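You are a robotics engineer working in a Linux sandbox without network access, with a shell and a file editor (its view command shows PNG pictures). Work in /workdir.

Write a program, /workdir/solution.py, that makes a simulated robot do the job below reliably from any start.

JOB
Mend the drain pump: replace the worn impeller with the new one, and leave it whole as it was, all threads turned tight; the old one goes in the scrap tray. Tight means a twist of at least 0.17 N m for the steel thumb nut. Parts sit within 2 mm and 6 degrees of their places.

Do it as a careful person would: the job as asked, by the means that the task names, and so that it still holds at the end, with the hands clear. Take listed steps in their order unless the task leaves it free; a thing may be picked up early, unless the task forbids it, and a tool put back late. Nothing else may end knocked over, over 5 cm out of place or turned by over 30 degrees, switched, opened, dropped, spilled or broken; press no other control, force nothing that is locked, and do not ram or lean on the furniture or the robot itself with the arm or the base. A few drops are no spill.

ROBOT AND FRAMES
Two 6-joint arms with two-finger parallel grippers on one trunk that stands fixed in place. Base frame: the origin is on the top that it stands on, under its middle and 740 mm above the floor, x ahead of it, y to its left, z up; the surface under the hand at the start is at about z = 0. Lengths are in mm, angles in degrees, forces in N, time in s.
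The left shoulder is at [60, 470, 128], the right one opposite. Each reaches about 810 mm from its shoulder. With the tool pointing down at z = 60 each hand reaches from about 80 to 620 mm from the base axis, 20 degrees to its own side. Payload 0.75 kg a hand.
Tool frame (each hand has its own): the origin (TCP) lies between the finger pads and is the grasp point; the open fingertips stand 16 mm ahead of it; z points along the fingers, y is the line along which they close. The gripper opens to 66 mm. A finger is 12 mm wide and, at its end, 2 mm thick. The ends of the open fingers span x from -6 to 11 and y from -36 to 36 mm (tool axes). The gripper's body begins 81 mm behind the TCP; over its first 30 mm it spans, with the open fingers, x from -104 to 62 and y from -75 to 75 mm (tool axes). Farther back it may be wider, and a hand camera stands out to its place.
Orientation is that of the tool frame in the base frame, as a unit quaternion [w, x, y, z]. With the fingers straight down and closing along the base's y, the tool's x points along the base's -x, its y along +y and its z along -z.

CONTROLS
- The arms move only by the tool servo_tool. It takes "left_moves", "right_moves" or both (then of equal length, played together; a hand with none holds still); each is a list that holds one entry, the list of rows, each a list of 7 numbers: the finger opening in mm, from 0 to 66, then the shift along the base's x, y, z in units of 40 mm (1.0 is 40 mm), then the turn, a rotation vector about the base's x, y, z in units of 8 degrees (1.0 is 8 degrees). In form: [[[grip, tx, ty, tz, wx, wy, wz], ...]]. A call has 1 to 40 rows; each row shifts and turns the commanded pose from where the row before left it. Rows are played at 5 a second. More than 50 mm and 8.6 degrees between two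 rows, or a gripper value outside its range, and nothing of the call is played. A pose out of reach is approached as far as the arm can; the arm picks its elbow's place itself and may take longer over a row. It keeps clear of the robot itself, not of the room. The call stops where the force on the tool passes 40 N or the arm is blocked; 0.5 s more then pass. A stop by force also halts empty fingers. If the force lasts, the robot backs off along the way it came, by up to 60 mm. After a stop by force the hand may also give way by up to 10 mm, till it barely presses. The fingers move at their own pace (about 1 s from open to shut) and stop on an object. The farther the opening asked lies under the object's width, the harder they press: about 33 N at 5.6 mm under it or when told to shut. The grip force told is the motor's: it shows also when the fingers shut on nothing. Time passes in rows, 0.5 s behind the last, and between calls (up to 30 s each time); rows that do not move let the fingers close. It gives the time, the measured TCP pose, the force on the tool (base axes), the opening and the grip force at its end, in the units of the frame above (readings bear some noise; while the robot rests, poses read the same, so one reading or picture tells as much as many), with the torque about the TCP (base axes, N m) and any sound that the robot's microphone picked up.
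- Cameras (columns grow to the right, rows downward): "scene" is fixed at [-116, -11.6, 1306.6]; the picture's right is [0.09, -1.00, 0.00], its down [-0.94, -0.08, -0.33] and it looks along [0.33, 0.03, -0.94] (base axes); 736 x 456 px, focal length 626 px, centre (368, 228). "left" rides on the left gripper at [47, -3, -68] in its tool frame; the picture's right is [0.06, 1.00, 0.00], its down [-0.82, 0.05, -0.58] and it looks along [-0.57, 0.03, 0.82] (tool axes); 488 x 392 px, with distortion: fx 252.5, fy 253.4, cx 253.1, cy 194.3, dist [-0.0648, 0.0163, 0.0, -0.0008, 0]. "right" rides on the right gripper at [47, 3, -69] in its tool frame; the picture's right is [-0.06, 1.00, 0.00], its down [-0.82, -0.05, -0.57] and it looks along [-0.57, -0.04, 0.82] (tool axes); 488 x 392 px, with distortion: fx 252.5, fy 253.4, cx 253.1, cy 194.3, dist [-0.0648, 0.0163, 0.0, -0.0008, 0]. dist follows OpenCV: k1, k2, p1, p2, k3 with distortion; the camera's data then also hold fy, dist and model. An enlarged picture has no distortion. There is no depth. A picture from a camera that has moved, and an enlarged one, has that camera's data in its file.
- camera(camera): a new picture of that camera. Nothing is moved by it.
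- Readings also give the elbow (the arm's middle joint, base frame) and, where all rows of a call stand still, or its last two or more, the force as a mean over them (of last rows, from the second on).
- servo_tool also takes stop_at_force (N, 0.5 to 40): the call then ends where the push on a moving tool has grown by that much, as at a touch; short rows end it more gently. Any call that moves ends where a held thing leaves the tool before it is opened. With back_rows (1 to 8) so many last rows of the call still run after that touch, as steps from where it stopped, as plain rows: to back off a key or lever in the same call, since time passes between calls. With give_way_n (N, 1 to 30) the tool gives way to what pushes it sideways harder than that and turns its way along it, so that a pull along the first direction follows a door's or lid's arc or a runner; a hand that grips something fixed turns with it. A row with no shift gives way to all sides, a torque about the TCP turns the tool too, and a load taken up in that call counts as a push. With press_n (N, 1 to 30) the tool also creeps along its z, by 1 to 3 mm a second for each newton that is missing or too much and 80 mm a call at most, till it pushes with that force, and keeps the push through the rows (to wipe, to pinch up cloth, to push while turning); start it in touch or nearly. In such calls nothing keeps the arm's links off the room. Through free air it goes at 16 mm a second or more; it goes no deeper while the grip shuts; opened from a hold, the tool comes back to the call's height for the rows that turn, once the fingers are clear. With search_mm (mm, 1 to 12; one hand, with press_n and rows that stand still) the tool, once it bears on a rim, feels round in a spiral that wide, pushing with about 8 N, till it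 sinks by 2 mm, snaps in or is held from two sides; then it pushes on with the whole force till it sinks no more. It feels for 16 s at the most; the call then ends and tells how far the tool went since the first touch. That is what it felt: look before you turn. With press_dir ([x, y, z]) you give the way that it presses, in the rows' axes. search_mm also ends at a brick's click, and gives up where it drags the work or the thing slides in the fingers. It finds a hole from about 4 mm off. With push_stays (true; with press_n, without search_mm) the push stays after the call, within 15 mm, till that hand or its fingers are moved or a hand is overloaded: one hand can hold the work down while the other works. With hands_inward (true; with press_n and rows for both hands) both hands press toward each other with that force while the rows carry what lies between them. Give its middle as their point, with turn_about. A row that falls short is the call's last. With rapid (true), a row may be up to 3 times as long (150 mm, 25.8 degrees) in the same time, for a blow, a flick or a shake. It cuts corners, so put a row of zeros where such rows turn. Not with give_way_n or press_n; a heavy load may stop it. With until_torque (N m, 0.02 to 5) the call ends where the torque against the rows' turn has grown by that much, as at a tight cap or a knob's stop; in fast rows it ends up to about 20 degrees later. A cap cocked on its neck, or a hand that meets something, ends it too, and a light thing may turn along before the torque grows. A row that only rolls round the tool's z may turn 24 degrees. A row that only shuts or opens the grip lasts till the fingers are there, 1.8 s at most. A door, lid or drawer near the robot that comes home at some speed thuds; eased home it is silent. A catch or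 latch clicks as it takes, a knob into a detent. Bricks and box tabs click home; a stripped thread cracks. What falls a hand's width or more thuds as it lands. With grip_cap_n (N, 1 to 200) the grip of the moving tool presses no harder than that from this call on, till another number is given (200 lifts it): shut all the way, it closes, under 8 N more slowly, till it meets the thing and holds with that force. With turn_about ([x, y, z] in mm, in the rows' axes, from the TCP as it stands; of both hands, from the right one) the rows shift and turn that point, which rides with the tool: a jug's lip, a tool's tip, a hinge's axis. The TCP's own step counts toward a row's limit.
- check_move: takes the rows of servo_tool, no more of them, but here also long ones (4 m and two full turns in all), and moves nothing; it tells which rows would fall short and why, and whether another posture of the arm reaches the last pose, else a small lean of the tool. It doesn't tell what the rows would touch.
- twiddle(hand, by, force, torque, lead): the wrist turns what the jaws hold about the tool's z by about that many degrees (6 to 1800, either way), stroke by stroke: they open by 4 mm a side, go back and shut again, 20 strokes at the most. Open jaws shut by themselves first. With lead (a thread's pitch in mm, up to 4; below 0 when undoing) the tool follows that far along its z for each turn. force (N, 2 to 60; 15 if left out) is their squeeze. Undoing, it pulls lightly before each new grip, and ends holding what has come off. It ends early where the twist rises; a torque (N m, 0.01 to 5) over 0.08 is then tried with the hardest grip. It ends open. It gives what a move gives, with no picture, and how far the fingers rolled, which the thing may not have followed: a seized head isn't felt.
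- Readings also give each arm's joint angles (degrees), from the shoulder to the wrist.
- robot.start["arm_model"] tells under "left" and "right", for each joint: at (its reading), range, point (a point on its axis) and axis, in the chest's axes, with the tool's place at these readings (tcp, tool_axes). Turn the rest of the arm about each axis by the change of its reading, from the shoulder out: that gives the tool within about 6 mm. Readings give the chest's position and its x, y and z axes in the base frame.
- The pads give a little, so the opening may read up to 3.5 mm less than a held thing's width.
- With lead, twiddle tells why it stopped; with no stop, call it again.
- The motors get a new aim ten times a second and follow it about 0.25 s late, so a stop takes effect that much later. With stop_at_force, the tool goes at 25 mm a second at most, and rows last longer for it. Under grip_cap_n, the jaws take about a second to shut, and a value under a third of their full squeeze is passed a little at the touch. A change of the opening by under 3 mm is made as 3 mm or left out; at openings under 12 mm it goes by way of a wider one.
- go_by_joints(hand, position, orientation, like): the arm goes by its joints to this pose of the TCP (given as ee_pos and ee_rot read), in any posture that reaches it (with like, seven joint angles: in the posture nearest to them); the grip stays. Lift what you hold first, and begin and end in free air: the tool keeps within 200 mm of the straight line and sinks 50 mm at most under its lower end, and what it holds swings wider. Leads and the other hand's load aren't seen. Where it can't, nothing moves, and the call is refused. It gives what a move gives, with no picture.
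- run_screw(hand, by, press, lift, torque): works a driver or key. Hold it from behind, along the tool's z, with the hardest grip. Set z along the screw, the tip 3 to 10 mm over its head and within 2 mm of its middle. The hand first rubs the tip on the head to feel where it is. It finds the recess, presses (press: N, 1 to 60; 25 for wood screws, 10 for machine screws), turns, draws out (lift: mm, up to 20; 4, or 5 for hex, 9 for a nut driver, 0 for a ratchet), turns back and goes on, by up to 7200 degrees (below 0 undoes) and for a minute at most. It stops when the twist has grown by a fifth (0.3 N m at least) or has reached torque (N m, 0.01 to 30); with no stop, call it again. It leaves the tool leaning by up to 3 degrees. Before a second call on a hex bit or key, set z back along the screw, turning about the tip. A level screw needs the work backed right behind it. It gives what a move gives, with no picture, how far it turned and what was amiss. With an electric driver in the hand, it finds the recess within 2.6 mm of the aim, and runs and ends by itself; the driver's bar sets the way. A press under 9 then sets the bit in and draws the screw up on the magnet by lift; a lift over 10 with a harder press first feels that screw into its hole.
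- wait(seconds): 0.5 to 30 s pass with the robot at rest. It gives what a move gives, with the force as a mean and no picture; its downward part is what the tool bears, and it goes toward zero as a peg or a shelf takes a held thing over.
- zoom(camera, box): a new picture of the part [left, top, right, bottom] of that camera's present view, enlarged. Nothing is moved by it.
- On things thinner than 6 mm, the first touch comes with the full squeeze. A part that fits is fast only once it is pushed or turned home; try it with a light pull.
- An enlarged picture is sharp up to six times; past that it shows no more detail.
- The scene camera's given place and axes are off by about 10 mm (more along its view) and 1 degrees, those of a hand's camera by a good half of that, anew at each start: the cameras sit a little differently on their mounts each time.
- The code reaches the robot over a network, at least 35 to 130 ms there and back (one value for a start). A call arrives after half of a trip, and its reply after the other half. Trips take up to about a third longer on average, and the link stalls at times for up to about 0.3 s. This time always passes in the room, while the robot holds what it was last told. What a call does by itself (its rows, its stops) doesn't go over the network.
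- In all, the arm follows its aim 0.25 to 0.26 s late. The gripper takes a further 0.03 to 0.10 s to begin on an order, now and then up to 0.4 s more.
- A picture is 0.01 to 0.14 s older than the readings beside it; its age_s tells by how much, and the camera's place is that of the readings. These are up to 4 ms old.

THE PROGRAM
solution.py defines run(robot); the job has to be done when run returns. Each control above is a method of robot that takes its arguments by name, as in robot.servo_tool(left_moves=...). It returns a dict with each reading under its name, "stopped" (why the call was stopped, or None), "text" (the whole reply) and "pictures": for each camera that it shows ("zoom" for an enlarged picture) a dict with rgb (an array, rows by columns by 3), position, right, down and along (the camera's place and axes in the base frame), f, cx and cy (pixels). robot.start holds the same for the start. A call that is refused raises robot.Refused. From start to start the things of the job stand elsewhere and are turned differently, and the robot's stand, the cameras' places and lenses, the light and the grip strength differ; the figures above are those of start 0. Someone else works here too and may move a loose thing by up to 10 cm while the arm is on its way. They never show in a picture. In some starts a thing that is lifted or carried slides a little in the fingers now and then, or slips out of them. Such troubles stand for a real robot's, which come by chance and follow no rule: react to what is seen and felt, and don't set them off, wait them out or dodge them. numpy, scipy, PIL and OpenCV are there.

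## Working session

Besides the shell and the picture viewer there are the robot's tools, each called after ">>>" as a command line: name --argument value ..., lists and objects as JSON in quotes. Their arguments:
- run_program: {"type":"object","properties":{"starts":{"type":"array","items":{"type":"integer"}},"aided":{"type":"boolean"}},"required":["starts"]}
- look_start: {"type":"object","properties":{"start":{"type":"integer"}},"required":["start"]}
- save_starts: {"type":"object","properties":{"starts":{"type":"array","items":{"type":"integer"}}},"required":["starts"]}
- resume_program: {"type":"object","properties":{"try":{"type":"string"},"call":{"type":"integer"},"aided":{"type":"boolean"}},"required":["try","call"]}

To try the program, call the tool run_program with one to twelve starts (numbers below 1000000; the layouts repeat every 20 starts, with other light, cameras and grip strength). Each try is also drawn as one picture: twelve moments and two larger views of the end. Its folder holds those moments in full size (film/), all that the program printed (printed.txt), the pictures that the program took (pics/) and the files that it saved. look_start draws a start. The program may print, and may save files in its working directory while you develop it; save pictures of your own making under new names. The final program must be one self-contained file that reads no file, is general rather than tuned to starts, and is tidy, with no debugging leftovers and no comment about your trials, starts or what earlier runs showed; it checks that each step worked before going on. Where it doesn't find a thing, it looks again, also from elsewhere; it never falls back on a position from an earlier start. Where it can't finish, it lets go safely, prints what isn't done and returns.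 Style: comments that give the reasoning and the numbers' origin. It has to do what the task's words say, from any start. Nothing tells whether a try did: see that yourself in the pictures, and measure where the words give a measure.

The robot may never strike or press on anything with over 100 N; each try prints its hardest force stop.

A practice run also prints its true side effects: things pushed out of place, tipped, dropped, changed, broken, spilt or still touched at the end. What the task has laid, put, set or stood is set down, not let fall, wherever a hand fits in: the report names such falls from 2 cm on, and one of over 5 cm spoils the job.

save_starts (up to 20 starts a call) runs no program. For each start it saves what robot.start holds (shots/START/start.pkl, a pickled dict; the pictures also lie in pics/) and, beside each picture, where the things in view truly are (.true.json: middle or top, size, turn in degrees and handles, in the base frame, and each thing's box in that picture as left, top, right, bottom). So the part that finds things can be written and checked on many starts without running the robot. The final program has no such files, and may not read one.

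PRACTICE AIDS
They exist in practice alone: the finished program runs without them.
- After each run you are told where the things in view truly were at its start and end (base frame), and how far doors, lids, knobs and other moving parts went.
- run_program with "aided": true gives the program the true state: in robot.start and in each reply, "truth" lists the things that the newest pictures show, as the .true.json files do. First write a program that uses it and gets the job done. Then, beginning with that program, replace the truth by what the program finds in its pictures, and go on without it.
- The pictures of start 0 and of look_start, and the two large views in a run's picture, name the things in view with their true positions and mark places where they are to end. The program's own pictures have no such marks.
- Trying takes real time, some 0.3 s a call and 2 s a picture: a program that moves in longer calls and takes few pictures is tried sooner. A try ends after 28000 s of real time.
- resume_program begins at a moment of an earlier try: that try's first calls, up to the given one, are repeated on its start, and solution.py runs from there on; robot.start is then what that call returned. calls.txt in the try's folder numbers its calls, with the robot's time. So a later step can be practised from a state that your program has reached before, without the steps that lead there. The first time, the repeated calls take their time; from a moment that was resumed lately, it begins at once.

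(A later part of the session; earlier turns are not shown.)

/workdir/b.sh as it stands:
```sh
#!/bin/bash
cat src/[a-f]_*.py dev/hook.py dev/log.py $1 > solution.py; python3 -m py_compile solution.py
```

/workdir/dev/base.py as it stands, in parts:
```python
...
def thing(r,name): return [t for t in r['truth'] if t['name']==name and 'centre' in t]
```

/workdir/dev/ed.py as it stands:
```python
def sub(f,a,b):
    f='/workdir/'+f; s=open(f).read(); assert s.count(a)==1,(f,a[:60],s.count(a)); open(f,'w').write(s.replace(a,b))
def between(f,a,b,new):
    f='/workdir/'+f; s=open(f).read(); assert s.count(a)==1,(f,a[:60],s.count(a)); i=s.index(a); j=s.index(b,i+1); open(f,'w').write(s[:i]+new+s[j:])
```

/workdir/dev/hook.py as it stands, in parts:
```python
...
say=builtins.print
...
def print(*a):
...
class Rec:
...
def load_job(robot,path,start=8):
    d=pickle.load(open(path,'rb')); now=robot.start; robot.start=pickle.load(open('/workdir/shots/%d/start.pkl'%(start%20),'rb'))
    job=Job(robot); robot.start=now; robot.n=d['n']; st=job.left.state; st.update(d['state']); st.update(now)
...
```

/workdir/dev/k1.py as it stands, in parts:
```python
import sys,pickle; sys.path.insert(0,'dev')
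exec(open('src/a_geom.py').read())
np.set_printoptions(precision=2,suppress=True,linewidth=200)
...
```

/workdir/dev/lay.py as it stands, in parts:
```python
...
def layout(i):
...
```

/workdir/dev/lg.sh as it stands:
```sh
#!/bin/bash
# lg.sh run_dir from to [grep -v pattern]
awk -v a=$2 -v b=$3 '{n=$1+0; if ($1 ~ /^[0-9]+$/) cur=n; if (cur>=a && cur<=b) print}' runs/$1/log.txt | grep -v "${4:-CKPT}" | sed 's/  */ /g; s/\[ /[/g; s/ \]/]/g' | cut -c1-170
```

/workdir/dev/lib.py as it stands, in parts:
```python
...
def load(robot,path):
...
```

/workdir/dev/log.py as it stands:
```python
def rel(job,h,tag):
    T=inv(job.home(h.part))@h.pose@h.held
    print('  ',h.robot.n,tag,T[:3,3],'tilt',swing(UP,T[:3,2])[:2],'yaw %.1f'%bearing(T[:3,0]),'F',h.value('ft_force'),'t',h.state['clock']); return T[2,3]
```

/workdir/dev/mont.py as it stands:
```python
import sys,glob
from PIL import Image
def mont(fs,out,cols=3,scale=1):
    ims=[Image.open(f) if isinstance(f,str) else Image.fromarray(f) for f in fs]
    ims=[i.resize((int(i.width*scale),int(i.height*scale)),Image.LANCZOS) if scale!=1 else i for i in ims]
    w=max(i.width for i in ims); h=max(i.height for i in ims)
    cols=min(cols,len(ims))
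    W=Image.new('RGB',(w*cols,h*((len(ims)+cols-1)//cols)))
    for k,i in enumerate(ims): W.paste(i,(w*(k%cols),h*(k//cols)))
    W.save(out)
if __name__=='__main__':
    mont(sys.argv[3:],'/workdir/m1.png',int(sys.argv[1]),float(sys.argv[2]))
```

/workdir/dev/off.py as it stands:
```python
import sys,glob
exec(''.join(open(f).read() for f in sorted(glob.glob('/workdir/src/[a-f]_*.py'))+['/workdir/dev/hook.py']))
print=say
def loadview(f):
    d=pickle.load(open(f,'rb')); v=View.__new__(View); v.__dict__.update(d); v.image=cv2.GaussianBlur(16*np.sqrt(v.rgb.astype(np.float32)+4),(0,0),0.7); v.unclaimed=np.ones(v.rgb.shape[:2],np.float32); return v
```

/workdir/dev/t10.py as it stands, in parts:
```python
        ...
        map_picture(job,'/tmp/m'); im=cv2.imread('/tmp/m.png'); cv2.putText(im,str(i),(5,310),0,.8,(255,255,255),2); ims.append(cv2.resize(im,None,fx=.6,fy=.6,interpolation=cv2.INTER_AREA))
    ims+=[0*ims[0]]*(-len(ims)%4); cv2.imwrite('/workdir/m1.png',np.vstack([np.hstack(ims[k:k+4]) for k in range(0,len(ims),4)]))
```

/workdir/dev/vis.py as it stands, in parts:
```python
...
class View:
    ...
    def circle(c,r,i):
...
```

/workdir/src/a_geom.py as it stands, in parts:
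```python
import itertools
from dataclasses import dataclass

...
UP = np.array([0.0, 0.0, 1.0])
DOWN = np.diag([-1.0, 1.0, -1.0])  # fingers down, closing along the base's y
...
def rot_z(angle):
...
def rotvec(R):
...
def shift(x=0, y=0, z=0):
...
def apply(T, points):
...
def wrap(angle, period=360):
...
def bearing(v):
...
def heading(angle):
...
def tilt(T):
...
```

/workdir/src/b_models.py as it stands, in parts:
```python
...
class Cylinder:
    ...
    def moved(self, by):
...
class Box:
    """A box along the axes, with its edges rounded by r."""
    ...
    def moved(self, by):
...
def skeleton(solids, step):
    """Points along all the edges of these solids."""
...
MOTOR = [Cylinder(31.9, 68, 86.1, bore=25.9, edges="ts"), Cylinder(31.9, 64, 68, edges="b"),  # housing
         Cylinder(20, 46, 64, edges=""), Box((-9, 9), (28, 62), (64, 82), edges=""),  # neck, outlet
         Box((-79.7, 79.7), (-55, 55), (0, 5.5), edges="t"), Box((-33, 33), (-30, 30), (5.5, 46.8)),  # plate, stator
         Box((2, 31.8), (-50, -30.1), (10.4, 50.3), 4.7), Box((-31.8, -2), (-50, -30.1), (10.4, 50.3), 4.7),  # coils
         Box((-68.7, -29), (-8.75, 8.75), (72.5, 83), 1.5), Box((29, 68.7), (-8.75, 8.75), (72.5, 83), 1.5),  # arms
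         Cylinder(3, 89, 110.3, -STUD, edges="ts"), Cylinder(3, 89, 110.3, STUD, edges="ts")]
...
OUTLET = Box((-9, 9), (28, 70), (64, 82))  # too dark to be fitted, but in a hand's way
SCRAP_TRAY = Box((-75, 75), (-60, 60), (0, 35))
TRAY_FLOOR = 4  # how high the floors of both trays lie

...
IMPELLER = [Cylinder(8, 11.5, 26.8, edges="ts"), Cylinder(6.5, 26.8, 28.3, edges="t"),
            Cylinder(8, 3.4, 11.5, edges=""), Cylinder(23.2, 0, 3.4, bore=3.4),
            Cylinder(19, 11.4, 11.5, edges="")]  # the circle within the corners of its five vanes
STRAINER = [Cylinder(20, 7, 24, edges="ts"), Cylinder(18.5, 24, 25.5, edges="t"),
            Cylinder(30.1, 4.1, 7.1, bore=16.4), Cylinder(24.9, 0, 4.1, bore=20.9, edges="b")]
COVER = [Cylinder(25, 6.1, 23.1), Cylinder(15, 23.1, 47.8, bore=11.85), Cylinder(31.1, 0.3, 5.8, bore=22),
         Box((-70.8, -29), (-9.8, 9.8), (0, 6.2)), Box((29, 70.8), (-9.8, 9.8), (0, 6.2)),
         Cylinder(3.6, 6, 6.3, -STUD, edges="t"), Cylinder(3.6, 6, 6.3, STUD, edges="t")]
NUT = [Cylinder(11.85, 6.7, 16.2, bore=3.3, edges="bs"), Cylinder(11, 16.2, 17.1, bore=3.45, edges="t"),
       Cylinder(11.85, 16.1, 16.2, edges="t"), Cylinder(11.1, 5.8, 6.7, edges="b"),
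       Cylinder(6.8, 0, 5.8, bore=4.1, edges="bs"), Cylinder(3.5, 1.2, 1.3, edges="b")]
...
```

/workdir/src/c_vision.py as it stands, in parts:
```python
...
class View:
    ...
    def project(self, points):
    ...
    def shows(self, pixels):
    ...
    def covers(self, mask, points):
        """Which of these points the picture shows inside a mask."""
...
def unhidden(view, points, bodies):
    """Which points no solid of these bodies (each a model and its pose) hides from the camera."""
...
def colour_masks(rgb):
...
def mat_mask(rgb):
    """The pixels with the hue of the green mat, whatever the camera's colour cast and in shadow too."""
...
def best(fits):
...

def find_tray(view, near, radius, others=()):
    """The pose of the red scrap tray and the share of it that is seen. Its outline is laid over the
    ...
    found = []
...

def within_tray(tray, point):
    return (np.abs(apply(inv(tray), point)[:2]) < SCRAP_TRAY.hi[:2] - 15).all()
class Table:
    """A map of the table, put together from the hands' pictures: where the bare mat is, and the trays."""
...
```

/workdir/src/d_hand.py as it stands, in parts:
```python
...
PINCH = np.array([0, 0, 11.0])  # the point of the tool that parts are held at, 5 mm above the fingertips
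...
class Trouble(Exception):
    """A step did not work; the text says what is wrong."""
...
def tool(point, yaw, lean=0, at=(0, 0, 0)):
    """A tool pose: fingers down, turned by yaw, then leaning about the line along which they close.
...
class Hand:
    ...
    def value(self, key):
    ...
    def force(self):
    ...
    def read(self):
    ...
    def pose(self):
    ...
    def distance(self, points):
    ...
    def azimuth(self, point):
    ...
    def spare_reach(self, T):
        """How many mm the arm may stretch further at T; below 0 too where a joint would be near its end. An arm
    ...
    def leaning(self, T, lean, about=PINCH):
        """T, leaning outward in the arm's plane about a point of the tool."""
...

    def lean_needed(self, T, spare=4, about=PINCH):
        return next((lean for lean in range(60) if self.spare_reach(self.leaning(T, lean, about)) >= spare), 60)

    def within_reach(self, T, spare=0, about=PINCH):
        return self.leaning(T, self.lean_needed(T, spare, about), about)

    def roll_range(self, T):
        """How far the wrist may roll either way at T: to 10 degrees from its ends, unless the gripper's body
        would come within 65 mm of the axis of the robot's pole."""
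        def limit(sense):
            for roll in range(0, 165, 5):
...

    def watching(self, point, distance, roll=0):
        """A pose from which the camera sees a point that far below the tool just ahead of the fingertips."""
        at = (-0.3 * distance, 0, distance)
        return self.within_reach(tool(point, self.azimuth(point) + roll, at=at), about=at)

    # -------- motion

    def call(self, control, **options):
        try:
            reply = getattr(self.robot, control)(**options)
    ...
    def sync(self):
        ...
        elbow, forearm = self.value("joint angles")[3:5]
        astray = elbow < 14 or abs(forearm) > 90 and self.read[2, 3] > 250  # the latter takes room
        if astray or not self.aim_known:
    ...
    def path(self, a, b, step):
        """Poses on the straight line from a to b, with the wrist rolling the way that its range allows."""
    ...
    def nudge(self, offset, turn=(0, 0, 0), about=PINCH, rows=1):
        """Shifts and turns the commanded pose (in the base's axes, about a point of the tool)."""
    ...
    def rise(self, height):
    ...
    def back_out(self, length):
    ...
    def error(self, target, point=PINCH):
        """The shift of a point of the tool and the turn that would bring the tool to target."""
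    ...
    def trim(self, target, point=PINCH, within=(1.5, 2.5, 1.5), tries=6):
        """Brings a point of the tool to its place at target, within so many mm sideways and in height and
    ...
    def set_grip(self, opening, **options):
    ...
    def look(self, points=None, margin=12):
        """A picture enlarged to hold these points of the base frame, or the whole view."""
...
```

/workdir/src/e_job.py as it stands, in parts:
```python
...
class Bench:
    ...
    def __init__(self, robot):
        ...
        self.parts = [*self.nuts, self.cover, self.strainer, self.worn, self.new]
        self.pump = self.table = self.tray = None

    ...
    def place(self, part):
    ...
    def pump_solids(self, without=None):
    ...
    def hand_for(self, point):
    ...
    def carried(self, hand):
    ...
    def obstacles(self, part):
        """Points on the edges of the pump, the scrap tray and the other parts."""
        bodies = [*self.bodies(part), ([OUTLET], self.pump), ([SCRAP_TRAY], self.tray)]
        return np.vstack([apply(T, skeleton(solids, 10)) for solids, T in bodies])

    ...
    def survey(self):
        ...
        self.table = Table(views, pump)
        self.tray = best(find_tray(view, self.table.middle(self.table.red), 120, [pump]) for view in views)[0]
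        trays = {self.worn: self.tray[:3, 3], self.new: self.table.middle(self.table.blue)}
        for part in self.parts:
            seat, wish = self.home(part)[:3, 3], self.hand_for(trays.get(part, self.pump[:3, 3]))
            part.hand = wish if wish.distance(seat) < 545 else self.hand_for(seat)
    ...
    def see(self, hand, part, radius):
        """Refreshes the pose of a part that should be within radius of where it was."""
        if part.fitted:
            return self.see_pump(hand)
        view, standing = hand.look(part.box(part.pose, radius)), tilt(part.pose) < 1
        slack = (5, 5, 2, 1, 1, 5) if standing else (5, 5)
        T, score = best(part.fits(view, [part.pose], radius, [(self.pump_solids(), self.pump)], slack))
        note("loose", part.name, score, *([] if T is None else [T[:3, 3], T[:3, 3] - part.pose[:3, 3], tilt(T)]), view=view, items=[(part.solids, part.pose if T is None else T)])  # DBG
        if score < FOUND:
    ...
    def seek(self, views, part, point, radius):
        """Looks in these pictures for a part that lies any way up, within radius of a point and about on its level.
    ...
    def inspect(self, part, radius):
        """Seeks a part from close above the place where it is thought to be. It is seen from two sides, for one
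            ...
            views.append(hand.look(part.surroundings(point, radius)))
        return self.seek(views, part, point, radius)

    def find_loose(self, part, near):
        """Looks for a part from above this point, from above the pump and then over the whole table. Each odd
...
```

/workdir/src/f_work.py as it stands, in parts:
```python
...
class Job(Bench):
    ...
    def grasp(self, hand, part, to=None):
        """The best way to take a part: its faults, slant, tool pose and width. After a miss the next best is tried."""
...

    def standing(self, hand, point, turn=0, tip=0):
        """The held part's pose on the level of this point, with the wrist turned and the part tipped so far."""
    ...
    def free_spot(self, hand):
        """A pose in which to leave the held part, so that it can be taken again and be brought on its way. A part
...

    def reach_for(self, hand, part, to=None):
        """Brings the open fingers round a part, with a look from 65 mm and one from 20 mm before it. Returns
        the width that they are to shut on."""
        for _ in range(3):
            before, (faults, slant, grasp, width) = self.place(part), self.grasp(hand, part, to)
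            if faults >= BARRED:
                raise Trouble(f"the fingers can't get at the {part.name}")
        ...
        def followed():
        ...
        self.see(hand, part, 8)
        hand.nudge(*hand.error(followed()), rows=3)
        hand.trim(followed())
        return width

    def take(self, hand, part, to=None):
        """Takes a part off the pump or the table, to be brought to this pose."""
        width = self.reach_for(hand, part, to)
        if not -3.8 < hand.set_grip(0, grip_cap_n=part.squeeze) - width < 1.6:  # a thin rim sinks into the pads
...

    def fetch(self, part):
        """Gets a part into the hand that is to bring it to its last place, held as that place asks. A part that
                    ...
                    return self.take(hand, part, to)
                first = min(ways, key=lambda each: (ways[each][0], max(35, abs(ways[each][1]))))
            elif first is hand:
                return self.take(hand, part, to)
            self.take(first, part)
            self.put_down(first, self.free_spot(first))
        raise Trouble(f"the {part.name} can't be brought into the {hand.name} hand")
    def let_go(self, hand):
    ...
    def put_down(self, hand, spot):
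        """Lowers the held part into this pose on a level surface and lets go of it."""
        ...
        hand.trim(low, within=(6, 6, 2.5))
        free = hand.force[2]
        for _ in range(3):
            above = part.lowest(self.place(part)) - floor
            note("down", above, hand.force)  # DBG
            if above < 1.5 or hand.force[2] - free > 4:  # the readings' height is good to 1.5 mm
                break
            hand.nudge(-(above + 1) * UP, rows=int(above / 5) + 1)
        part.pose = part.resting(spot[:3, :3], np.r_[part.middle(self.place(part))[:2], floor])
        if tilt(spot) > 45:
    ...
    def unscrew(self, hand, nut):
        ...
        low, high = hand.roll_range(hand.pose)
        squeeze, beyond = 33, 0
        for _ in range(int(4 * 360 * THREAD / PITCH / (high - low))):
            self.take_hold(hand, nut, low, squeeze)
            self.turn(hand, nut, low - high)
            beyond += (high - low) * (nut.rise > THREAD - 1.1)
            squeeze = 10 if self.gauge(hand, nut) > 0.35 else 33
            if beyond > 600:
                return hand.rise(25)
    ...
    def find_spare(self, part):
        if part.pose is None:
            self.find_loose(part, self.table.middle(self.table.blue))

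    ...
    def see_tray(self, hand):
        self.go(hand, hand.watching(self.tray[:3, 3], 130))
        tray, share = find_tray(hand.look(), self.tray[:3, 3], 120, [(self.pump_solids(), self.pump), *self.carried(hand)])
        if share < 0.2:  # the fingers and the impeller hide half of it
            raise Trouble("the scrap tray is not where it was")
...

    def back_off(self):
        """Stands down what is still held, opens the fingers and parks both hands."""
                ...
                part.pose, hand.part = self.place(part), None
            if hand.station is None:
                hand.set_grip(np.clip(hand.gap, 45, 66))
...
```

```bash
cd /workdir
python3 - <<'E'
import sys; sys.path.insert(0,'dev')
from lay import layout
print({tuple(layout(i)['pump parts tray'][0]['size']) for i in range(20)})
E
grep -c "out of reach" runs/038_start*/log.txt runs/040_start*/log.txt | sed 's/runs.//; s/.log.txt//' | tr '\n' ' '; echo; awk '{n=$1+0; if ($1 ~ /^[0-9]+$/) cur=n; if (cur>=632 && cur<=681) print}' runs/040_start115/log.txt | grep -v " TRUE \| tray " | sed 's/  */ /g; s/\[ /[/g' | cut -c1-150
```

```text
{(266.0, 260.0, 16.0)}
038_start27:0 038_start30:0 038_start31:0 038_start32:0 038_start33:0 038_start34:0 038_start35:0 038_start36:0 038_start37:0 038_start38:0 038_start39:0 038_start40:0 040_start100:0 040_start101:0 040_start103:0 040_start104:0 040_start105:0 040_start107:5 040_start110:0 040_start111:7 040_start113:0 040_start115:0 
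632 911 loose thumb nut 0.82 [348.31 142.62 0.54] [0.44 0.26 0.25] 0.53
634 914 gripped -0.1
636 916 held 0.8 [-0.45 -0.27 11.25] [0.4 4.87 -0. ]
638 918 pump 0.91 [0.51 -1.32 0.44] [-0.22 -0.17 -0. ]
639 918 held 0.82 [0.07 0.02 10.89] [0.55 4.98 -0. ]
644 922 lined 5 18.75 [0.36 -0.53 0. ] [-0.45 -0.24 -0.01] [-1.1 2.3 -1.6]
645 924 ease 15.92 [0.87 2.83] [4.9 -7.7 1.5] 7 4.18 0
646 925 ease 9.52 [-0.14 0.78] [5.5 -5.7 1.2] 7 4.77 0
647 926 ease 5.6 [-0.39 0.81] [3.2 -5.3 2.5] 7 7.86 0
648 928 ease 5.58 [-0.32 0.82] [0.8 -1.2 4.3] 4 11.84 1
652 932 pump 0.92 [-1.45 1.48 0.54] [-0.01 -0.19 0.91]
652 932 fitted thumb nut 0.97 [-0.09 0.54 5.49] 0.3
652 932 grasp left 0 0 23 -0.0 3.0
654 933 pump 0.9 [0.16 0.07 -0.07] [0.01 0.04 -0.07]
657 936 trim 2 [-0.1 1.4 0.19] [-1.13 -1.15 0.11]
658 936 pump 0.9 [0.77 -0.6 -0.68] [0.13 0.35 0.1 ]
662 940 trim 3 [-0.36 0.42 -1.84] [0.03 0.07 0.21]
664 941 pump 0.91 [-0.25 0.13 -0.29] [-0.11 -0.01 0.1 ]
664 941 fitted thumb nut 0.96 [0.04 0.24 6.05] 0.11
667 945 trim 2 [-2.18 -0.22 -1.33] [0.27 -0.03 -0.45]
669 950 turn 330 22.9 0.05 [0.4 -1.7 0.8]
671 953 pump 0.92 [0.3 0.17 0.33] [-0.04 0.07 0.12]
671 953 fitted thumb nut 0.95 [0.04 0.14 5.31] 0.14
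672 TRUTH pump motor [397. -36. 56. -110. 0.] -> [409. -36. 56. -118. 0.]
675 TRUTH pump motor [409. -36. 56. -118. 0.] -> [412. -32. 56. -122. 0.]
678 960 trim 5 [2.61 3.22 -3.14] [0.77 -0.65 2.02]
679 TRUTH pump motor [412. -32. 56. -122. 0.] -> [413. -28. 56. -125. 0.]
MISHAP 679 the fingers miss a thumb nut do>screw_on>run_down>take_hold
Looking again, as the fingers miss a thumb nut.
680 TRUTH pump motor [413. -28. 56. -125. 0.] -> [422. -18. 56. -133. 0.]
```

```bash
cd /workdir; cat > dev/e40.py <<'E'
@guarded
def run(robot):
    for k in ('left_joint angles','left_ee_pos','left_elbow'): say(k,robot.start[k])
    r=pickle.load(open('/workdir/shots/11/start.pkl','rb')); say(r['left_joint angles'], r['arm_model']['left']['range'])
E
./b.sh dev/e40.py
```

```text
(no output)
```

>>> resume_program --try "040_start111" --call 75 --aided true

```text
start 111: the program ran to its end; ended at 121 s after 0 calls; force stops 0; side effects: none; picture: runs/041_start111/film.png
truly, at the start (base frame, mm): pump motor middle [337.0, 80.0, 56.0], turned -121.0 degrees; new impeller middle [340.0, 340.0, 18.0], turned -79.0 degrees; lint strainer middle [334.0, 82.0, 95.0], turned -121.0 degrees; pump cover middle [334.0, 82.0, 113.0], turned -121.0 degrees; steel thumb nut middle [364.0, 134.0, 103.0], turned -121.0 degrees; steel thumb nut middle [303.0, 31.0, 103.0], turned -121.0 degrees; scrap tray top [344.0, -179.0, 4.0], turned -67.0 degrees; scrap tray middle [344.0, -179.0, 18.0], turned -67.0 degrees; pump parts tray middle [318.0, 397.0, 8.0], turned -79.0 degrees; pump leaflet middle [575.0, -68.0, 133.0], turned -82.0 degrees
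truly, at the end (base frame, mm): pump motor middle [337.0, 80.0, 56.0], turned -121.0 degrees; new impeller middle [340.0, 340.0, 18.0], turned -79.0 degrees; lint strainer middle [334.0, 82.0, 95.0], turned -121.0 degrees; pump cover middle [334.0, 82.0, 113.0], turned -121.0 degrees; steel thumb nut middle [364.0, 134.0, 103.0], turned -121.0 degrees; steel thumb nut middle [303.0, 31.0, 103.0], turned -121.0 degrees; scrap tray top [344.0, -179.0, 4.0], turned -67.0 degrees; pump parts tray middle [318.0, 397.0, 8.0], turned -79.0 degrees; scrap tray middle [344.0, -179.0, 18.0], turned -67.0 degrees
left_joint angles [-13.1, -33.1, 0.0, 141.8, -164.5, -11.7, 161.3]
left_ee_pos [396.6, 537.4, 215.9]
left_elbow [-51.1, 443.9, 412.1]
[39.6, 3.7, 0.0, 83.4, 0.1, 94.2, 39.3] [[-175.0, 175.0], [-104.0, 70.0], [0.0, 0.0], [2.0, 178.0], [-175.0, 175.0], [-105.0, 126.0], [-175.0, 175.0]]
```

```bash
cd /workdir; python3 - <<'E'
import sys; sys.path.insert(0,'dev')
from ed import *
# A
between('src/d_hand.py','    def lean_needed(','    def within_reach','''    def lean_needed(self, T, spare=4, about=PINCH):
        """The least lean that leaves this much reach to spare at T, or else the one that leaves the most."""
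        tried = []
        for lean in range(61):
            tried.append((lean, self.spare_reach(self.leaning(T, lean, about))))
            if tried[-1][1] >= spare:
                break
        return best(tried)[0]

''')
between('src/d_hand.py','    def watching(','    # -------- motion','''    def watching(self, point, distance, roll=0):
        """A pose from which the camera sees a point that far below the tool just ahead of the fingertips, or
        between them if the point is so near the shoulder that the arm can't fold up enough."""
        at = (-0.3 * distance, 0, distance)
        T = tool(point, self.azimuth(point) + roll, at=at)
        outward = max(0, 220 - self.distance(T[:3, 3])) * heading(self.azimuth(T[:3, 3]))
        return self.within_reach(shift(*outward) @ T, about=at)

''')
sub('src/d_hand.py','self.read[2, 3] > 250','self.read[2, 3] > 200')
# B
sub('src/f_work.py','''        if part.fitted:
            self.pull(hand, part.entry + 10)
        else:
            hand.rise(25)
        part.fitted, part.pose, part.misses = False, None, 0
''','''        from_pump, part.fitted, part.pose, part.misses = part.fitted, False, None, 0
        if from_pump:
            self.pull(hand, part.entry + 10)
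        else:
            hand.rise(25)
''')
between('src/f_work.py','    def back_off(self):','            if hand.station is None:','''    def release(self, hand):
        """Empties a hand after a mishap. A part that is still in the pump is left there, for lifting it
        might lift the pump."""
        part, (above, offset, _) = hand.part, self.off_axis(hand)
        if hand.gap < hand.width - 5:
            part.pose, hand.part = self.place(part), None
        elif above < part.entry + 2 and norm(offset[:2]) < 8:
            part.fitted, part.offset = True, max(0, above) * UP
            self.let_go(hand)
        else:
            self.put_down(hand, self.free_spot(hand))

    def back_off(self):
        """Empties, opens and parks both hands."""
        for hand in self.hands:
            if hand.part:
                self.release(hand)
''')
# C
sub('src/f_work.py','''        squeeze, beyond = 33, 0
''','''        beyond = 0
''')
sub('src/f_work.py','self.take_hold(hand, nut, low, squeeze)','self.take_hold(hand, nut, low, 10 if nut.rise > 0.35 else 33)')
sub('src/f_work.py','''            squeeze = 10 if self.gauge(hand, nut) > 0.35 else 33
''','''            self.gauge(hand, nut)
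''')
# E
sub('src/b_models.py','''SCRAP_TRAY = Box((-75, 75), (-60, 60), (0, 35))
''','''SCRAP_TRAY = Box((-75, 75), (-60, 60), (0, 35))  # red
PARTS_TRAY = Box((-133, 133), (-130, 130), (0, 16))  # blue
''')
between('src/c_vision.py','def find_tray(','def within_tray','''def find_tray(views, tray, colour, near, radius, others):
    """The pose of a tray and the share of it that is seen. Its outline is laid over the pictures, at a
    height just under its rim, so as to hold the most of its colour and the least of anything else."""
    cell, extent, votes = 4, 4 * int(norm(tray.hi[:2]) / 4 + 1), 0
    span = np.arange(-radius - extent, radius + extent + 1, cell)
    points = np.array([(near[0] + x, near[1] + y, 0.8 * tray.hi[2]) for x in span for y in span])
    for view in views:
        seen = view.shows(view.project(points)) & unhidden(view, points, others)
        votes += seen * np.where(view.covers(colour_masks(view.rgb)[colour], points), 1, -1)
    votes = np.sign(votes).reshape(len(span), -1).astype(np.float32)
    x, y = np.mgrid[-extent:extent + 1:cell, -extent:extent + 1:cell]
    found = []
    for yaw in range(0, 180, 3):
        c, s, _ = heading(yaw)
        outline = (np.abs(c * x + s * y) < tray.hi[0]) & (np.abs(c * y - s * x) < tray.hi[1])
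        share = cv2.filter2D(votes, -1, outline.astype(np.float32), borderType=cv2.BORDER_CONSTANT) / outline.sum()
        middle = points[share.ravel() >= share.max() - 0.005].mean(0)
        found.append((pose(rot_z(yaw), middle * [1, 1, 0]), share.max()))
    for view in views if colour == "red" else (): note("tray", best(found)[0][:3, 3], best(found)[1], view=view, items=[([tray], best(found)[0])])  # DBG
    return best(found)


''')
between('src/e_job.py','        self.tray = best(find_tray(','        for part in self.parts:\n            seat, wish','''        self.tray, _ = find_tray(views, SCRAP_TRAY, "red", self.table.middle(self.table.red), 120, [pump])
        self.parts_tray, _ = find_tray(views, PARTS_TRAY, "blue", self.table.middle(self.table.blue), 80, [pump])
        trays = {self.worn: self.tray, self.new: self.parts_tray}
''')
sub('src/e_job.py','self.hand_for(trays.get(part, self.pump[:3, 3]))','self.hand_for(trays.get(part, self.pump)[:3, 3])')
sub('src/e_job.py','self.pump = self.table = self.tray = None','self.pump = self.table = self.tray = self.parts_tray = None')
sub('src/e_job.py','''        """Points on the edges of the pump, the scrap tray and the other parts."""
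        bodies = [*self.bodies(part), ([OUTLET], self.pump), ([SCRAP_TRAY], self.tray)]
''','''        """Points on the edges of the pump, the trays and the other parts."""
        bodies = [*self.bodies(part), ([OUTLET], self.pump), ([SCRAP_TRAY], self.tray), ([PARTS_TRAY], self.parts_tray)]
''')
sub('src/f_work.py','self.find_loose(part, self.table.middle(self.table.blue))','self.find_loose(part, self.parts_tray[:3, 3])')
sub('src/f_work.py','''        tray, share = find_tray(hand.look(), self.tray[:3, 3], 120, [(self.pump_solids(), self.pump), *self.carried(hand)])
''','''        others = [(self.pump_solids(), self.pump), *self.carried(hand)]
        tray, share = find_tray([hand.look()], SCRAP_TRAY, "red", self.tray[:3, 3], 120, others)
''')
sub('src/f_work.py','''    def standing(self, hand, point, turn=0, tip=0):''','''    def any_pinch(self, hand, nut):
        """Like grasp, but across whatever of a nut is turned toward the pads, which is 29 mm at the most."""
        middle, obstacles, width = nut.middle(nut.pose), self.obstacles(nut), 25
        poses = [tool(middle, hand.azimuth(middle) + turn, lean, PINCH)
                 for lean in (0, 15, -15, 30, -30) for turn in sorted(range(-135, 136, 15), key=abs)]
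        faults = [self.faults(hand, T, width, obstacles) for T in poses]
        return min(faults), 0, poses[np.argmin(faults)], width

    def standing(self, hand, point, turn=0, tip=0):''')
sub('src/f_work.py','''    def reach_for(self, hand, part, to=None):
        """Brings the open fingers round a part, with a look from 65 mm and one from 20 mm before it. Returns
        the width that they are to shut on."""
        for _ in range(3):
            before, (faults, slant, grasp, width) = self.place(part), self.grasp(hand, part, to)
''','''    def reach_for(self, hand, part, way=None):
        """Brings the open fingers round a part, with a look from 65 mm and one from 20 mm before it. Returns
        the width that they are to shut on. way plans the grasp anew whenever the part is found elsewhere."""
        for _ in range(3):
            before, (faults, slant, grasp, width) = self.place(part), (way or self.grasp)(hand, part)
''')
sub('src/f_work.py','''        hand.nudge(*hand.error(followed()), rows=3)
        hand.trim(followed())
''','''        free = hand.force[2]
        hand.nudge(*hand.error(followed()), rows=3)
        note("reached", hand.force[2] - free)  # DBG
        if hand.force[2] - free > 15:  # more than friction accounts for
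            part.misses += 1
            raise Trouble(f"a finger lands on something beside the {part.name}")
        hand.trim(followed())
''')
sub('src/f_work.py','width = self.reach_for(hand, part, to)','width = self.reach_for(hand, part, functools.partial(self.grasp, to=to))')
sub('src/a_geom.py','import itertools\n','import functools\nimport itertools\n')
sub('src/f_work.py','''    def fetch(self, part):''','''    def draw_out(self, hand, nut):
        """Draws a nut that has rolled against something 40 mm away from it, in a light pinch along that thing."""
        width = self.reach_for(hand, nut, self.any_pinch)
        middle, obstacles, across = nut.middle(nut.pose), self.obstacles(nut), heading(bearing(hand.pose[:3, 1]) + 90)
        away = max((40 * across, -40 * across), key=lambda step: norm(obstacles - middle - step / 2, axis=1).min())
        note("draw", middle, away)  # DBG
        hand.set_grip(0, grip_cap_n=8)
        hand.nudge(away + 3 * UP, rows=8)
        hand.set_grip(width + 17)
        hand.back_out(32)
        nut.pose = shift(*away) @ nut.pose
        if not self.inspect(nut, 40):
            raise Trouble("a thumb nut has rolled away")

    def fetch(self, part):''')
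sub('src/f_work.py','''                first = min(ways, key=lambda each: (ways[each][0], max(35, abs(ways[each][1]))))
''','''                first = min(ways, key=lambda each: (ways[each][0], max(35, abs(ways[each][1]))))
                if part in self.nuts and ways[first][0] > 2 + self.any_pinch(first, part)[0]:
                    self.draw_out(first, part)
                    continue
''')
E
cat >> dev/log.py <<'E'
_spin=Hand.spin
def spin(s,angle,*a,**k):
    p0,j0=s.pose,s.value('joint angles'); lead0=(s.aim-s.read)[:3,3]; _spin(s,angle,*a,**k)
    d=apply(s.pose,PINCH)-apply(p0,PINCH)
    if norm(d[:2])>4.5: print(Rec.me.n,'WALK',s.name,round(angle),d,'spare %.0f %.0f'%(s.spare_reach(s.aim),s.spare_reach(s.read)),j0,s.value('joint angles'),'lead',lead0,(s.aim-s.read)[:3,3],'rot',rotvec(s.aim[:3,:3]@s.read[:3,:3].T),s.force)
Hand.spin=spin
E
cat > dev/t11.py <<'E'
exec(open('/workdir/dev/off.py').read())
from lay import layout
def note(*a,**k): pass
import time
E1=[];E2=[]
for d in sorted(glob.glob('/workdir/runs/03[78]_start*')+glob.glob('/workdir/runs/040_start*')):
    n=int(d.split('start')[1]); L=layout(n%20)
    fs=sorted(glob.glob(d+'/v/*_tray*.pkl')); k=os.path.basename(fs[0])[:4]; fs=[f for f in fs if os.path.basename(f)[:4]==k]
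    views=[loadview(f) for f in fs]; ck=pickle.load(open(d+'/ck_0.pkl','rb')); P=ck['job']['pump']
    pump=(MOTOR+[s.moved(89.2*UP) for s in COVER],P); t=Table(views,pump); t0=time.time(); o=[]
    for box,c,r,name,per in ((SCRAP_TRAY,'red',120,'scrap tray',180),(PARTS_TRAY,'blue',80,'pump parts tray',90)):
        T,s=find_tray(views,box,c,t.middle(getattr(t,c)),r,[pump]); tr=L[name][0]
        o+=[*(T[:2,3]-tr['centre'][:2]),wrap(bearing(T[:3,0])-tr['yaw'],per),s]
    E1.append(o)
    if max(np.abs(o))>9: print(n,np.array(o))
print(np.percentile(E1,[0,10,50,90,100],axis=0),time.time()-t0)
E
cd dev; python3 t11.py
```

```text
28 [  4.    -7.    -2.     0.98   8.   -11.    -1.     0.92]
31 [ -8.     3.     1.     0.99 -13.     3.     1.     0.74]
111 [ -8.     3.     1.     0.98 -13.     3.     1.     0.91]
[[ -8.    -7.    -2.     0.62 -13.   -11.    -2.     0.74]
 [ -7.9   -5.    -2.     0.94  -8.8   -4.9   -1.     0.85]
 [ -2.    -1.     0.     0.98  -2.    -1.5    0.5    0.91]
 [  3.9    4.     2.     0.99   5.8    3.     2.     0.93]
 [  6.     5.     4.     0.99   8.     3.     3.     0.94]] 0.6170628070831299
```

```bash
cd /workdir; python3 - <<'E'
import sys; sys.path.insert(0,'dev')
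from ed import *
sub('src/b_models.py','''SCRAP_TRAY = Box((-75, 75), (-60, 60), (0, 35))  # red
PARTS_TRAY = Box((-133, 133), (-130, 130), (0, 16))  # blue
''','''SCRAP_TRAY = Box((-75, 75), (-60, 60), (0, 35))
TRAY_RIM = 16  # the height of the blue parts tray
''')
between('src/c_vision.py','def find_tray(','def within_tray','''def find_tray(views, near, others):
    """The pose of the red scrap tray, within 120 mm of a point, and the share of it that is seen. Its outline
    is laid over the pictures so as to hold the most red and the least of anything else."""
    cell, votes = 4, 0
    span = np.arange(-220, 221, cell)
    points = np.array([(near[0] + x, near[1] + y, 28) for x in span for y in span])  # just under its rim
    for view in views:
        seen = view.shows(view.project(points)) & unhidden(view, points, others)
        votes += seen * np.where(view.covers(colour_masks(view.rgb)["red"], points), 1, -1)
    votes = np.sign(votes).reshape(len(span), -1).astype(np.float32)
    x, y = np.mgrid[-100:101:cell, -100:101:cell]
    found = []
    for yaw in range(0, 180, 3):
        c, s, _ = heading(yaw)
        outline = (np.abs(c * x + s * y) < SCRAP_TRAY.hi[0]) & (np.abs(c * y - s * x) < SCRAP_TRAY.hi[1])
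        share = cv2.filter2D(votes, -1, outline.astype(np.float32), borderType=cv2.BORDER_CONSTANT) / outline.sum()
        middle = points[share.ravel() >= share.max() - 0.005].mean(0)
        found.append((pose(rot_z(yaw), middle * [1, 1, 0]), share.max()))
    for view in views: note("tray", best(found)[0][:3, 3], best(found)[1], view=view, items=[([SCRAP_TRAY], best(found)[0])])  # DBG
    return best(found)


def rims_beside(views, body):
    """Points on top of a tray that a body lies beside; none if it lies in it. A place belongs to a tray if
    it has its colour at the height of the rim and shows no mat at the mat's level."""
    middle = body[1][:3, 3] * [1, 1, 0]
    places = middle + [(x, y, 0) for x in range(-48, 49, 6) for y in range(-48, 49, 6)]
    votes = np.zeros((2, len(places)))
    for view in views:
        masks = colour_masks(view.rgb)
        for level, (z, mask) in enumerate(((1, ~mat_mask(view.rgb)), (TRAY_RIM - 2, masks["blue"] | masks["red"]))):
            points = places + z * UP
            seen = view.shows(view.project(points)) & unhidden(view, points, [body])
            votes[level] += seen * np.where(view.covers(mask, points), 1, -2)
    rim = (votes > 0).all(0)
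    return places[rim & (rim.sum() < 0.55 * votes.all(0).sum())] + TRAY_RIM * UP


''')
between('src/e_job.py','        self.tray, _ = find_tray(','        for part in self.parts:\n            seat, wish','''        self.tray, _ = find_tray(views, self.table.middle(self.table.red), [pump])
        trays = {self.worn: self.tray[:3, 3], self.new: self.table.middle(self.table.blue)}
''')
sub('src/e_job.py','self.hand_for(trays.get(part, self.pump)[:3, 3])','self.hand_for(trays.get(part, self.pump[:3, 3]))')
sub('src/e_job.py','self.pump = self.table = self.tray = self.parts_tray = None','''self.pump = self.table = self.tray = None
        self.rims = np.zeros((0, 3))  # of the trays, beside the part that was last seen from close by''')
sub('src/e_job.py',''', ([SCRAP_TRAY], self.tray), ([PARTS_TRAY], self.parts_tray)]
        return np.vstack([apply(T, skeleton(solids, 10)) for solids, T in bodies])''',''', ([SCRAP_TRAY], self.tray)]
        return np.vstack([self.rims, *(apply(T, skeleton(solids, 10)) for solids, T in bodies)])''')
sub('src/e_job.py','''        return self.seek(views, part, point, radius)
''','''        if not self.seek(views, part, point, radius):
            return False
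        self.rims = rims_beside(views, (part.solids, part.pose))
        return True
''')
sub('src/f_work.py','self.find_loose(part, self.parts_tray[:3, 3])','self.find_loose(part, self.table.middle(self.table.blue))')
sub('src/f_work.py','find_tray([hand.look()], SCRAP_TRAY, "red", self.tray[:3, 3], 120, others)','find_tray([hand.look()], self.tray[:3, 3], others)')
sub('src/f_work.py','''                if part in self.nuts and ways[first][0] > 2 + self.any_pinch(first, part)[0]:
                    self.draw_out(first, part)
                    continue
''','''                pinches = {each: self.any_pinch(each, part)[0] for each in self.hands if part in self.nuts}
                if pinches and ways[first][0] > min(pinches.values()) + 2:
                    self.draw_out(min(pinches, key=pinches.get), part)
                    continue
''')
E
cat > dev/t13.py <<'E'
exec(open('/workdir/dev/off.py').read())
def note(*a,**k): pass
class R: pass
ims=[]
for d in sorted(glob.glob('/workdir/runs/039_start*')+glob.glob('/workdir/runs/040_start*')+glob.glob('/workdir/runs/038_start*')):
    n=int(d.split('start')[1]); job=None
    for f in sorted(glob.glob(d+'/v/*_seekx.pkl')):
        views=[loadview(f.replace('seekx','seek')),loadview(f)]
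        if not views[0].poses: continue
        k=int(os.path.basename(f)[:4]); line=[l for l in open(d+'/log.txt') if l.startswith('%d '%k) and ' seek ' in l][0]
        name=[m for m in ('nut','cover','strainer','worn','new') if m in line][0]; solids={'nut':NUT,'cover':COVER,'strainer':STRAINER}.get(name,IMPELLER); T=views[0].poses[0]
        rims=rims_beside(views,(solids,T))
        if not len(rims): continue
        s='%s %d %s rims %d nearest %.0f tilt %.0f z %.0f'%(d[-12:],k,name,len(rims),norm((rims-apply(T,8*UP))[:,:2],axis=1).min(),tilt(T),T[2,3])
        if name=='nut' and os.path.exists(d+'/ck_0.pkl') or d.endswith('039_start16') and name=='nut':
            r=R(); r.start=pickle.load(open('/workdir/shots/%d/start.pkl'%(n%20),'rb')); print=lambda *a:0
            job,_=load_job(r,(d if os.path.exists(d+'/ck_0.pkl') else '/workdir/runs/038_start36')+'/ck_0.pkl',n); print=say
            nut=job.nuts[0]; nut.fitted=False; nut.pose=T; job.rims=rims; h=job.hand_for(T[:3,3]); g=job.grasp(h,nut); p=job.any_pinch(h,nut)
            s+=' grasp %.1f pinch %.1f lean %.0f'%(g[0],p[0],tilt(p[2]@pose(DOWN)))
            if len(ims)<6:
                im=views[0].rgb.copy()
                for u in views[0].project(rims): cv2.circle(im,tuple(int(c) for c in u),2,(255,255,0),-1)
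                for u in views[0].project(apply(p[2],[(x,y,16) for x in(-2,3,8) for y in(-22,22)])): cv2.circle(im,tuple(int(c) for c in u),4,(255,0,0),-1)
                ims.append(im)
        print(s)
cv2.imwrite('/workdir/m1.png',cv2.resize(np.vstack([np.hstack(ims[:3]),np.hstack(ims[3:6])])[...,::-1],None,fx=.7,fy=.7))
E
cd dev; python3 t13.py
```

```text
/038_start38 561 nut rims 8 nearest 8 tilt 89 z 53 grasp 0.0 pinch 0.0 lean 15
/038_start38 597 nut rims 20 nearest 44 tilt 72 z 8 grasp 1.0 pinch 0.0 lean 30
/039_start16 171 nut rims 68 nearest 17 tilt 90 z 11 grasp 0.0 pinch 0.0 lean 0
/039_start16 203 nut rims 71 nearest 17 tilt 89 z 11 grasp 0.0 pinch 0.0 lean 0
/039_start16 233 nut rims 77 nearest 16 tilt 90 z 9 grasp 0.0 pinch 0.5 lean 15
/039_start16 263 nut rims 87 nearest 11 tilt 89 z 11 grasp 4.3 pinch 3.6 lean 0
/039_start16 299 nut rims 59 nearest 17 tilt 92 z 9 grasp 0.0 pinch 0.0 lean 15
/039_start19 157 nut rims 14 nearest 48 tilt 49 z 1
040_start103 233 nut rims 94 nearest 24 tilt 50 z 3 grasp 0.0 pinch 0.0 lean 0
040_start103 546 nut rims 96 nearest 19 tilt 50 z 3 grasp 0.0 pinch 0.0 lean 0
040_start103 577 nut rims 97 nearest 18 tilt 50 z 3 grasp 0.0 pinch 0.0 lean 0
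040_start103 607 nut rims 96 nearest 21 tilt 50 z 3 grasp 0.0 pinch 0.0 lean 0
040_start103 642 nut rims 96 nearest 19 tilt 50 z 4 grasp 0.0 pinch 0.0 lean 0
040_start103 676 nut rims 97 nearest 21 tilt 50 z 4 grasp 0.0 pinch 0.0 lean 0
040_start103 712 nut rims 96 nearest 19 tilt 50 z 4 grasp 0.0 pinch 0.0 lean 0
040_start115 351 cover rims 8 nearest 43 tilt 0 z -0
```

View /workdir/m1.png

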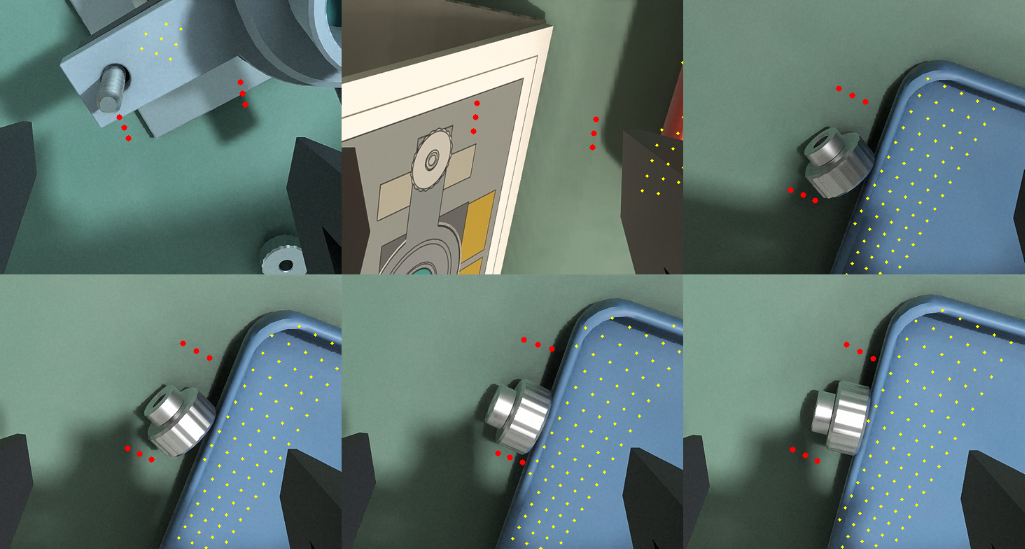

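```bash
cd /workdir; dev/sh.sh 040_start103 512 585 nut | grep -v "seek nut \[[^]]*\]$\|Looking\|MISHAP" | cut -c1-130; R=runs/040_start103/v; python3 dev/mont.py 3 0.7 $R/0546_seek.jpg $(ls $R/054[7-9]_loose.jpg $R/055[0-3]_loose.jpg)
```

```text
=== STAGE 9 screw_on nut 515 766
515 766 grasp left 0.0 42 23 40 32
517 770 loose nut 0.94 [280 258 4.4] [0.25 -0.85 0.94] 49
520 772 loose nut 0.66 [280 259 3.99] [0.45 0.05 -0.41] 49
[523 servo_tool] stopped in row 1 (left hand): the force on the tool passed its limit at 44 N (the readings are from after the sto
   T nut 284 253 10 -53 50 | nut 162 146 9 -19 0
542 801 seek nut [282 257 0.] [281 254 9.38] -1.14 49 111 [(50, 110), (95, 50), (80, 30)]
546 810 seek nut [281 254 0.] [280 253 8.75] -1.75 49 197 [(50, 200), (50, 190), (50, 180), (45, 30), (40, 20)]
546 810 grasp left 0.0 42 23 40 32
548 817 loose nut 0.9 [280 258 4.4] [-0. -1.32 1.15] 49
551 819 loose nut 0.69 [280 258 4.05] [0.62 0.11 -0.34] 49
[554 servo_tool] stopped in row 1 (left hand): the force on the tool passed its limit at 43 N (the readings are from after the sto
573 848 seek nut [283 257 0.] [281 254 9.44] -1.08 49 105 [(50, 100), (95, 50)]
577 858 seek nut [281 254 0.] [280 253 8.41] -2.27 49 194 [(50, 190), (50, 180), (50, 110)]
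577 858 grasp left 0.0 42 23 40 32
579 864 loose nut 0.92 [280 258 4.8] [0.05 -1.33 1.9] 49
581 865 loose nut 0.65 [280 259 3.79] [0.81 0.08 -1.01] 49
[584 servo_tool] stopped in row 1 (left hand): the force on the tool passed its limit at 49 N (the readings are from after the sto
```

View /workdir/m1.png

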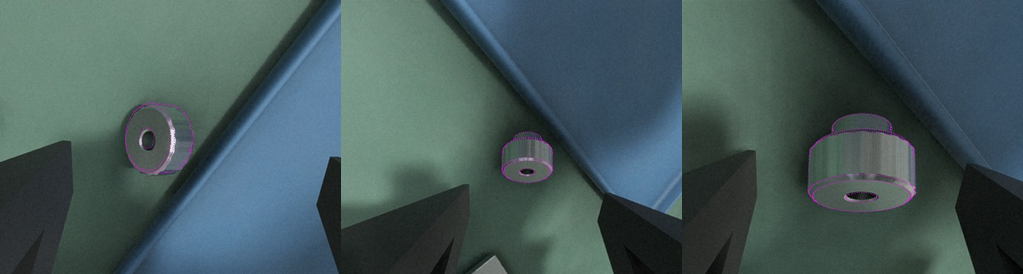

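```bash
cd /workdir; python3 - <<'E'
import sys; sys.path.insert(0,'dev')
from ed import *
sub('src/c_vision.py','''    rim = (votes > 0).all(0)
    return places[rim & (rim.sum() < 0.55 * votes.all(0).sum())] + TRAY_RIM * UP
''','''    rim = (votes > 0).all(0)
    if rim.sum() > 0.55 * votes.all(0).sum():
        return places[:0]
    # The outer wall is too dark to show its colour, so the next places count as well.
    return places[cv2.dilate(rim.reshape(17, 17).astype(np.uint8), None).ravel() > 0] + TRAY_RIM * UP
''')
E
cd dev; python3 t13.py | grep "start16\|start103"
```

```text
/039_start16 171 nut rims 93 nearest 11 tilt 90 z 11 grasp 1.4 pinch 1.1 lean 0
/039_start16 203 nut rims 96 nearest 11 tilt 89 z 11 grasp 1.6 pinch 2.3 lean 0
/039_start16 233 nut rims 102 nearest 10 tilt 90 z 9 grasp 2.6 pinch 14.5 lean 0
/039_start16 263 nut rims 110 nearest 4 tilt 89 z 11 grasp 44.1 pinch 30.3 lean 0
/039_start16 299 nut rims 85 nearest 10 tilt 92 z 9 grasp 9.2 pinch 4.7 lean 15
040_start103 233 nut rims 123 nearest 17 tilt 50 z 3 grasp 0.0 pinch 0.0 lean 0
040_start103 546 nut rims 125 nearest 12 tilt 50 z 3 grasp 0.0 pinch 0.0 lean 0
040_start103 577 nut rims 126 nearest 12 tilt 50 z 3 grasp 0.0 pinch 0.0 lean 0
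040_start103 607 nut rims 125 nearest 13 tilt 50 z 3 grasp 0.0 pinch 0.0 lean 0
040_start103 642 nut rims 125 nearest 12 tilt 50 z 4 grasp 0.0 pinch 0.0 lean 0
040_start103 676 nut rims 125 nearest 13 tilt 50 z 4 grasp 0.0 pinch 0.0 lean 0
040_start103 712 nut rims 125 nearest 12 tilt 50 z 4 grasp 0.0 pinch 0.0 lean 0
```

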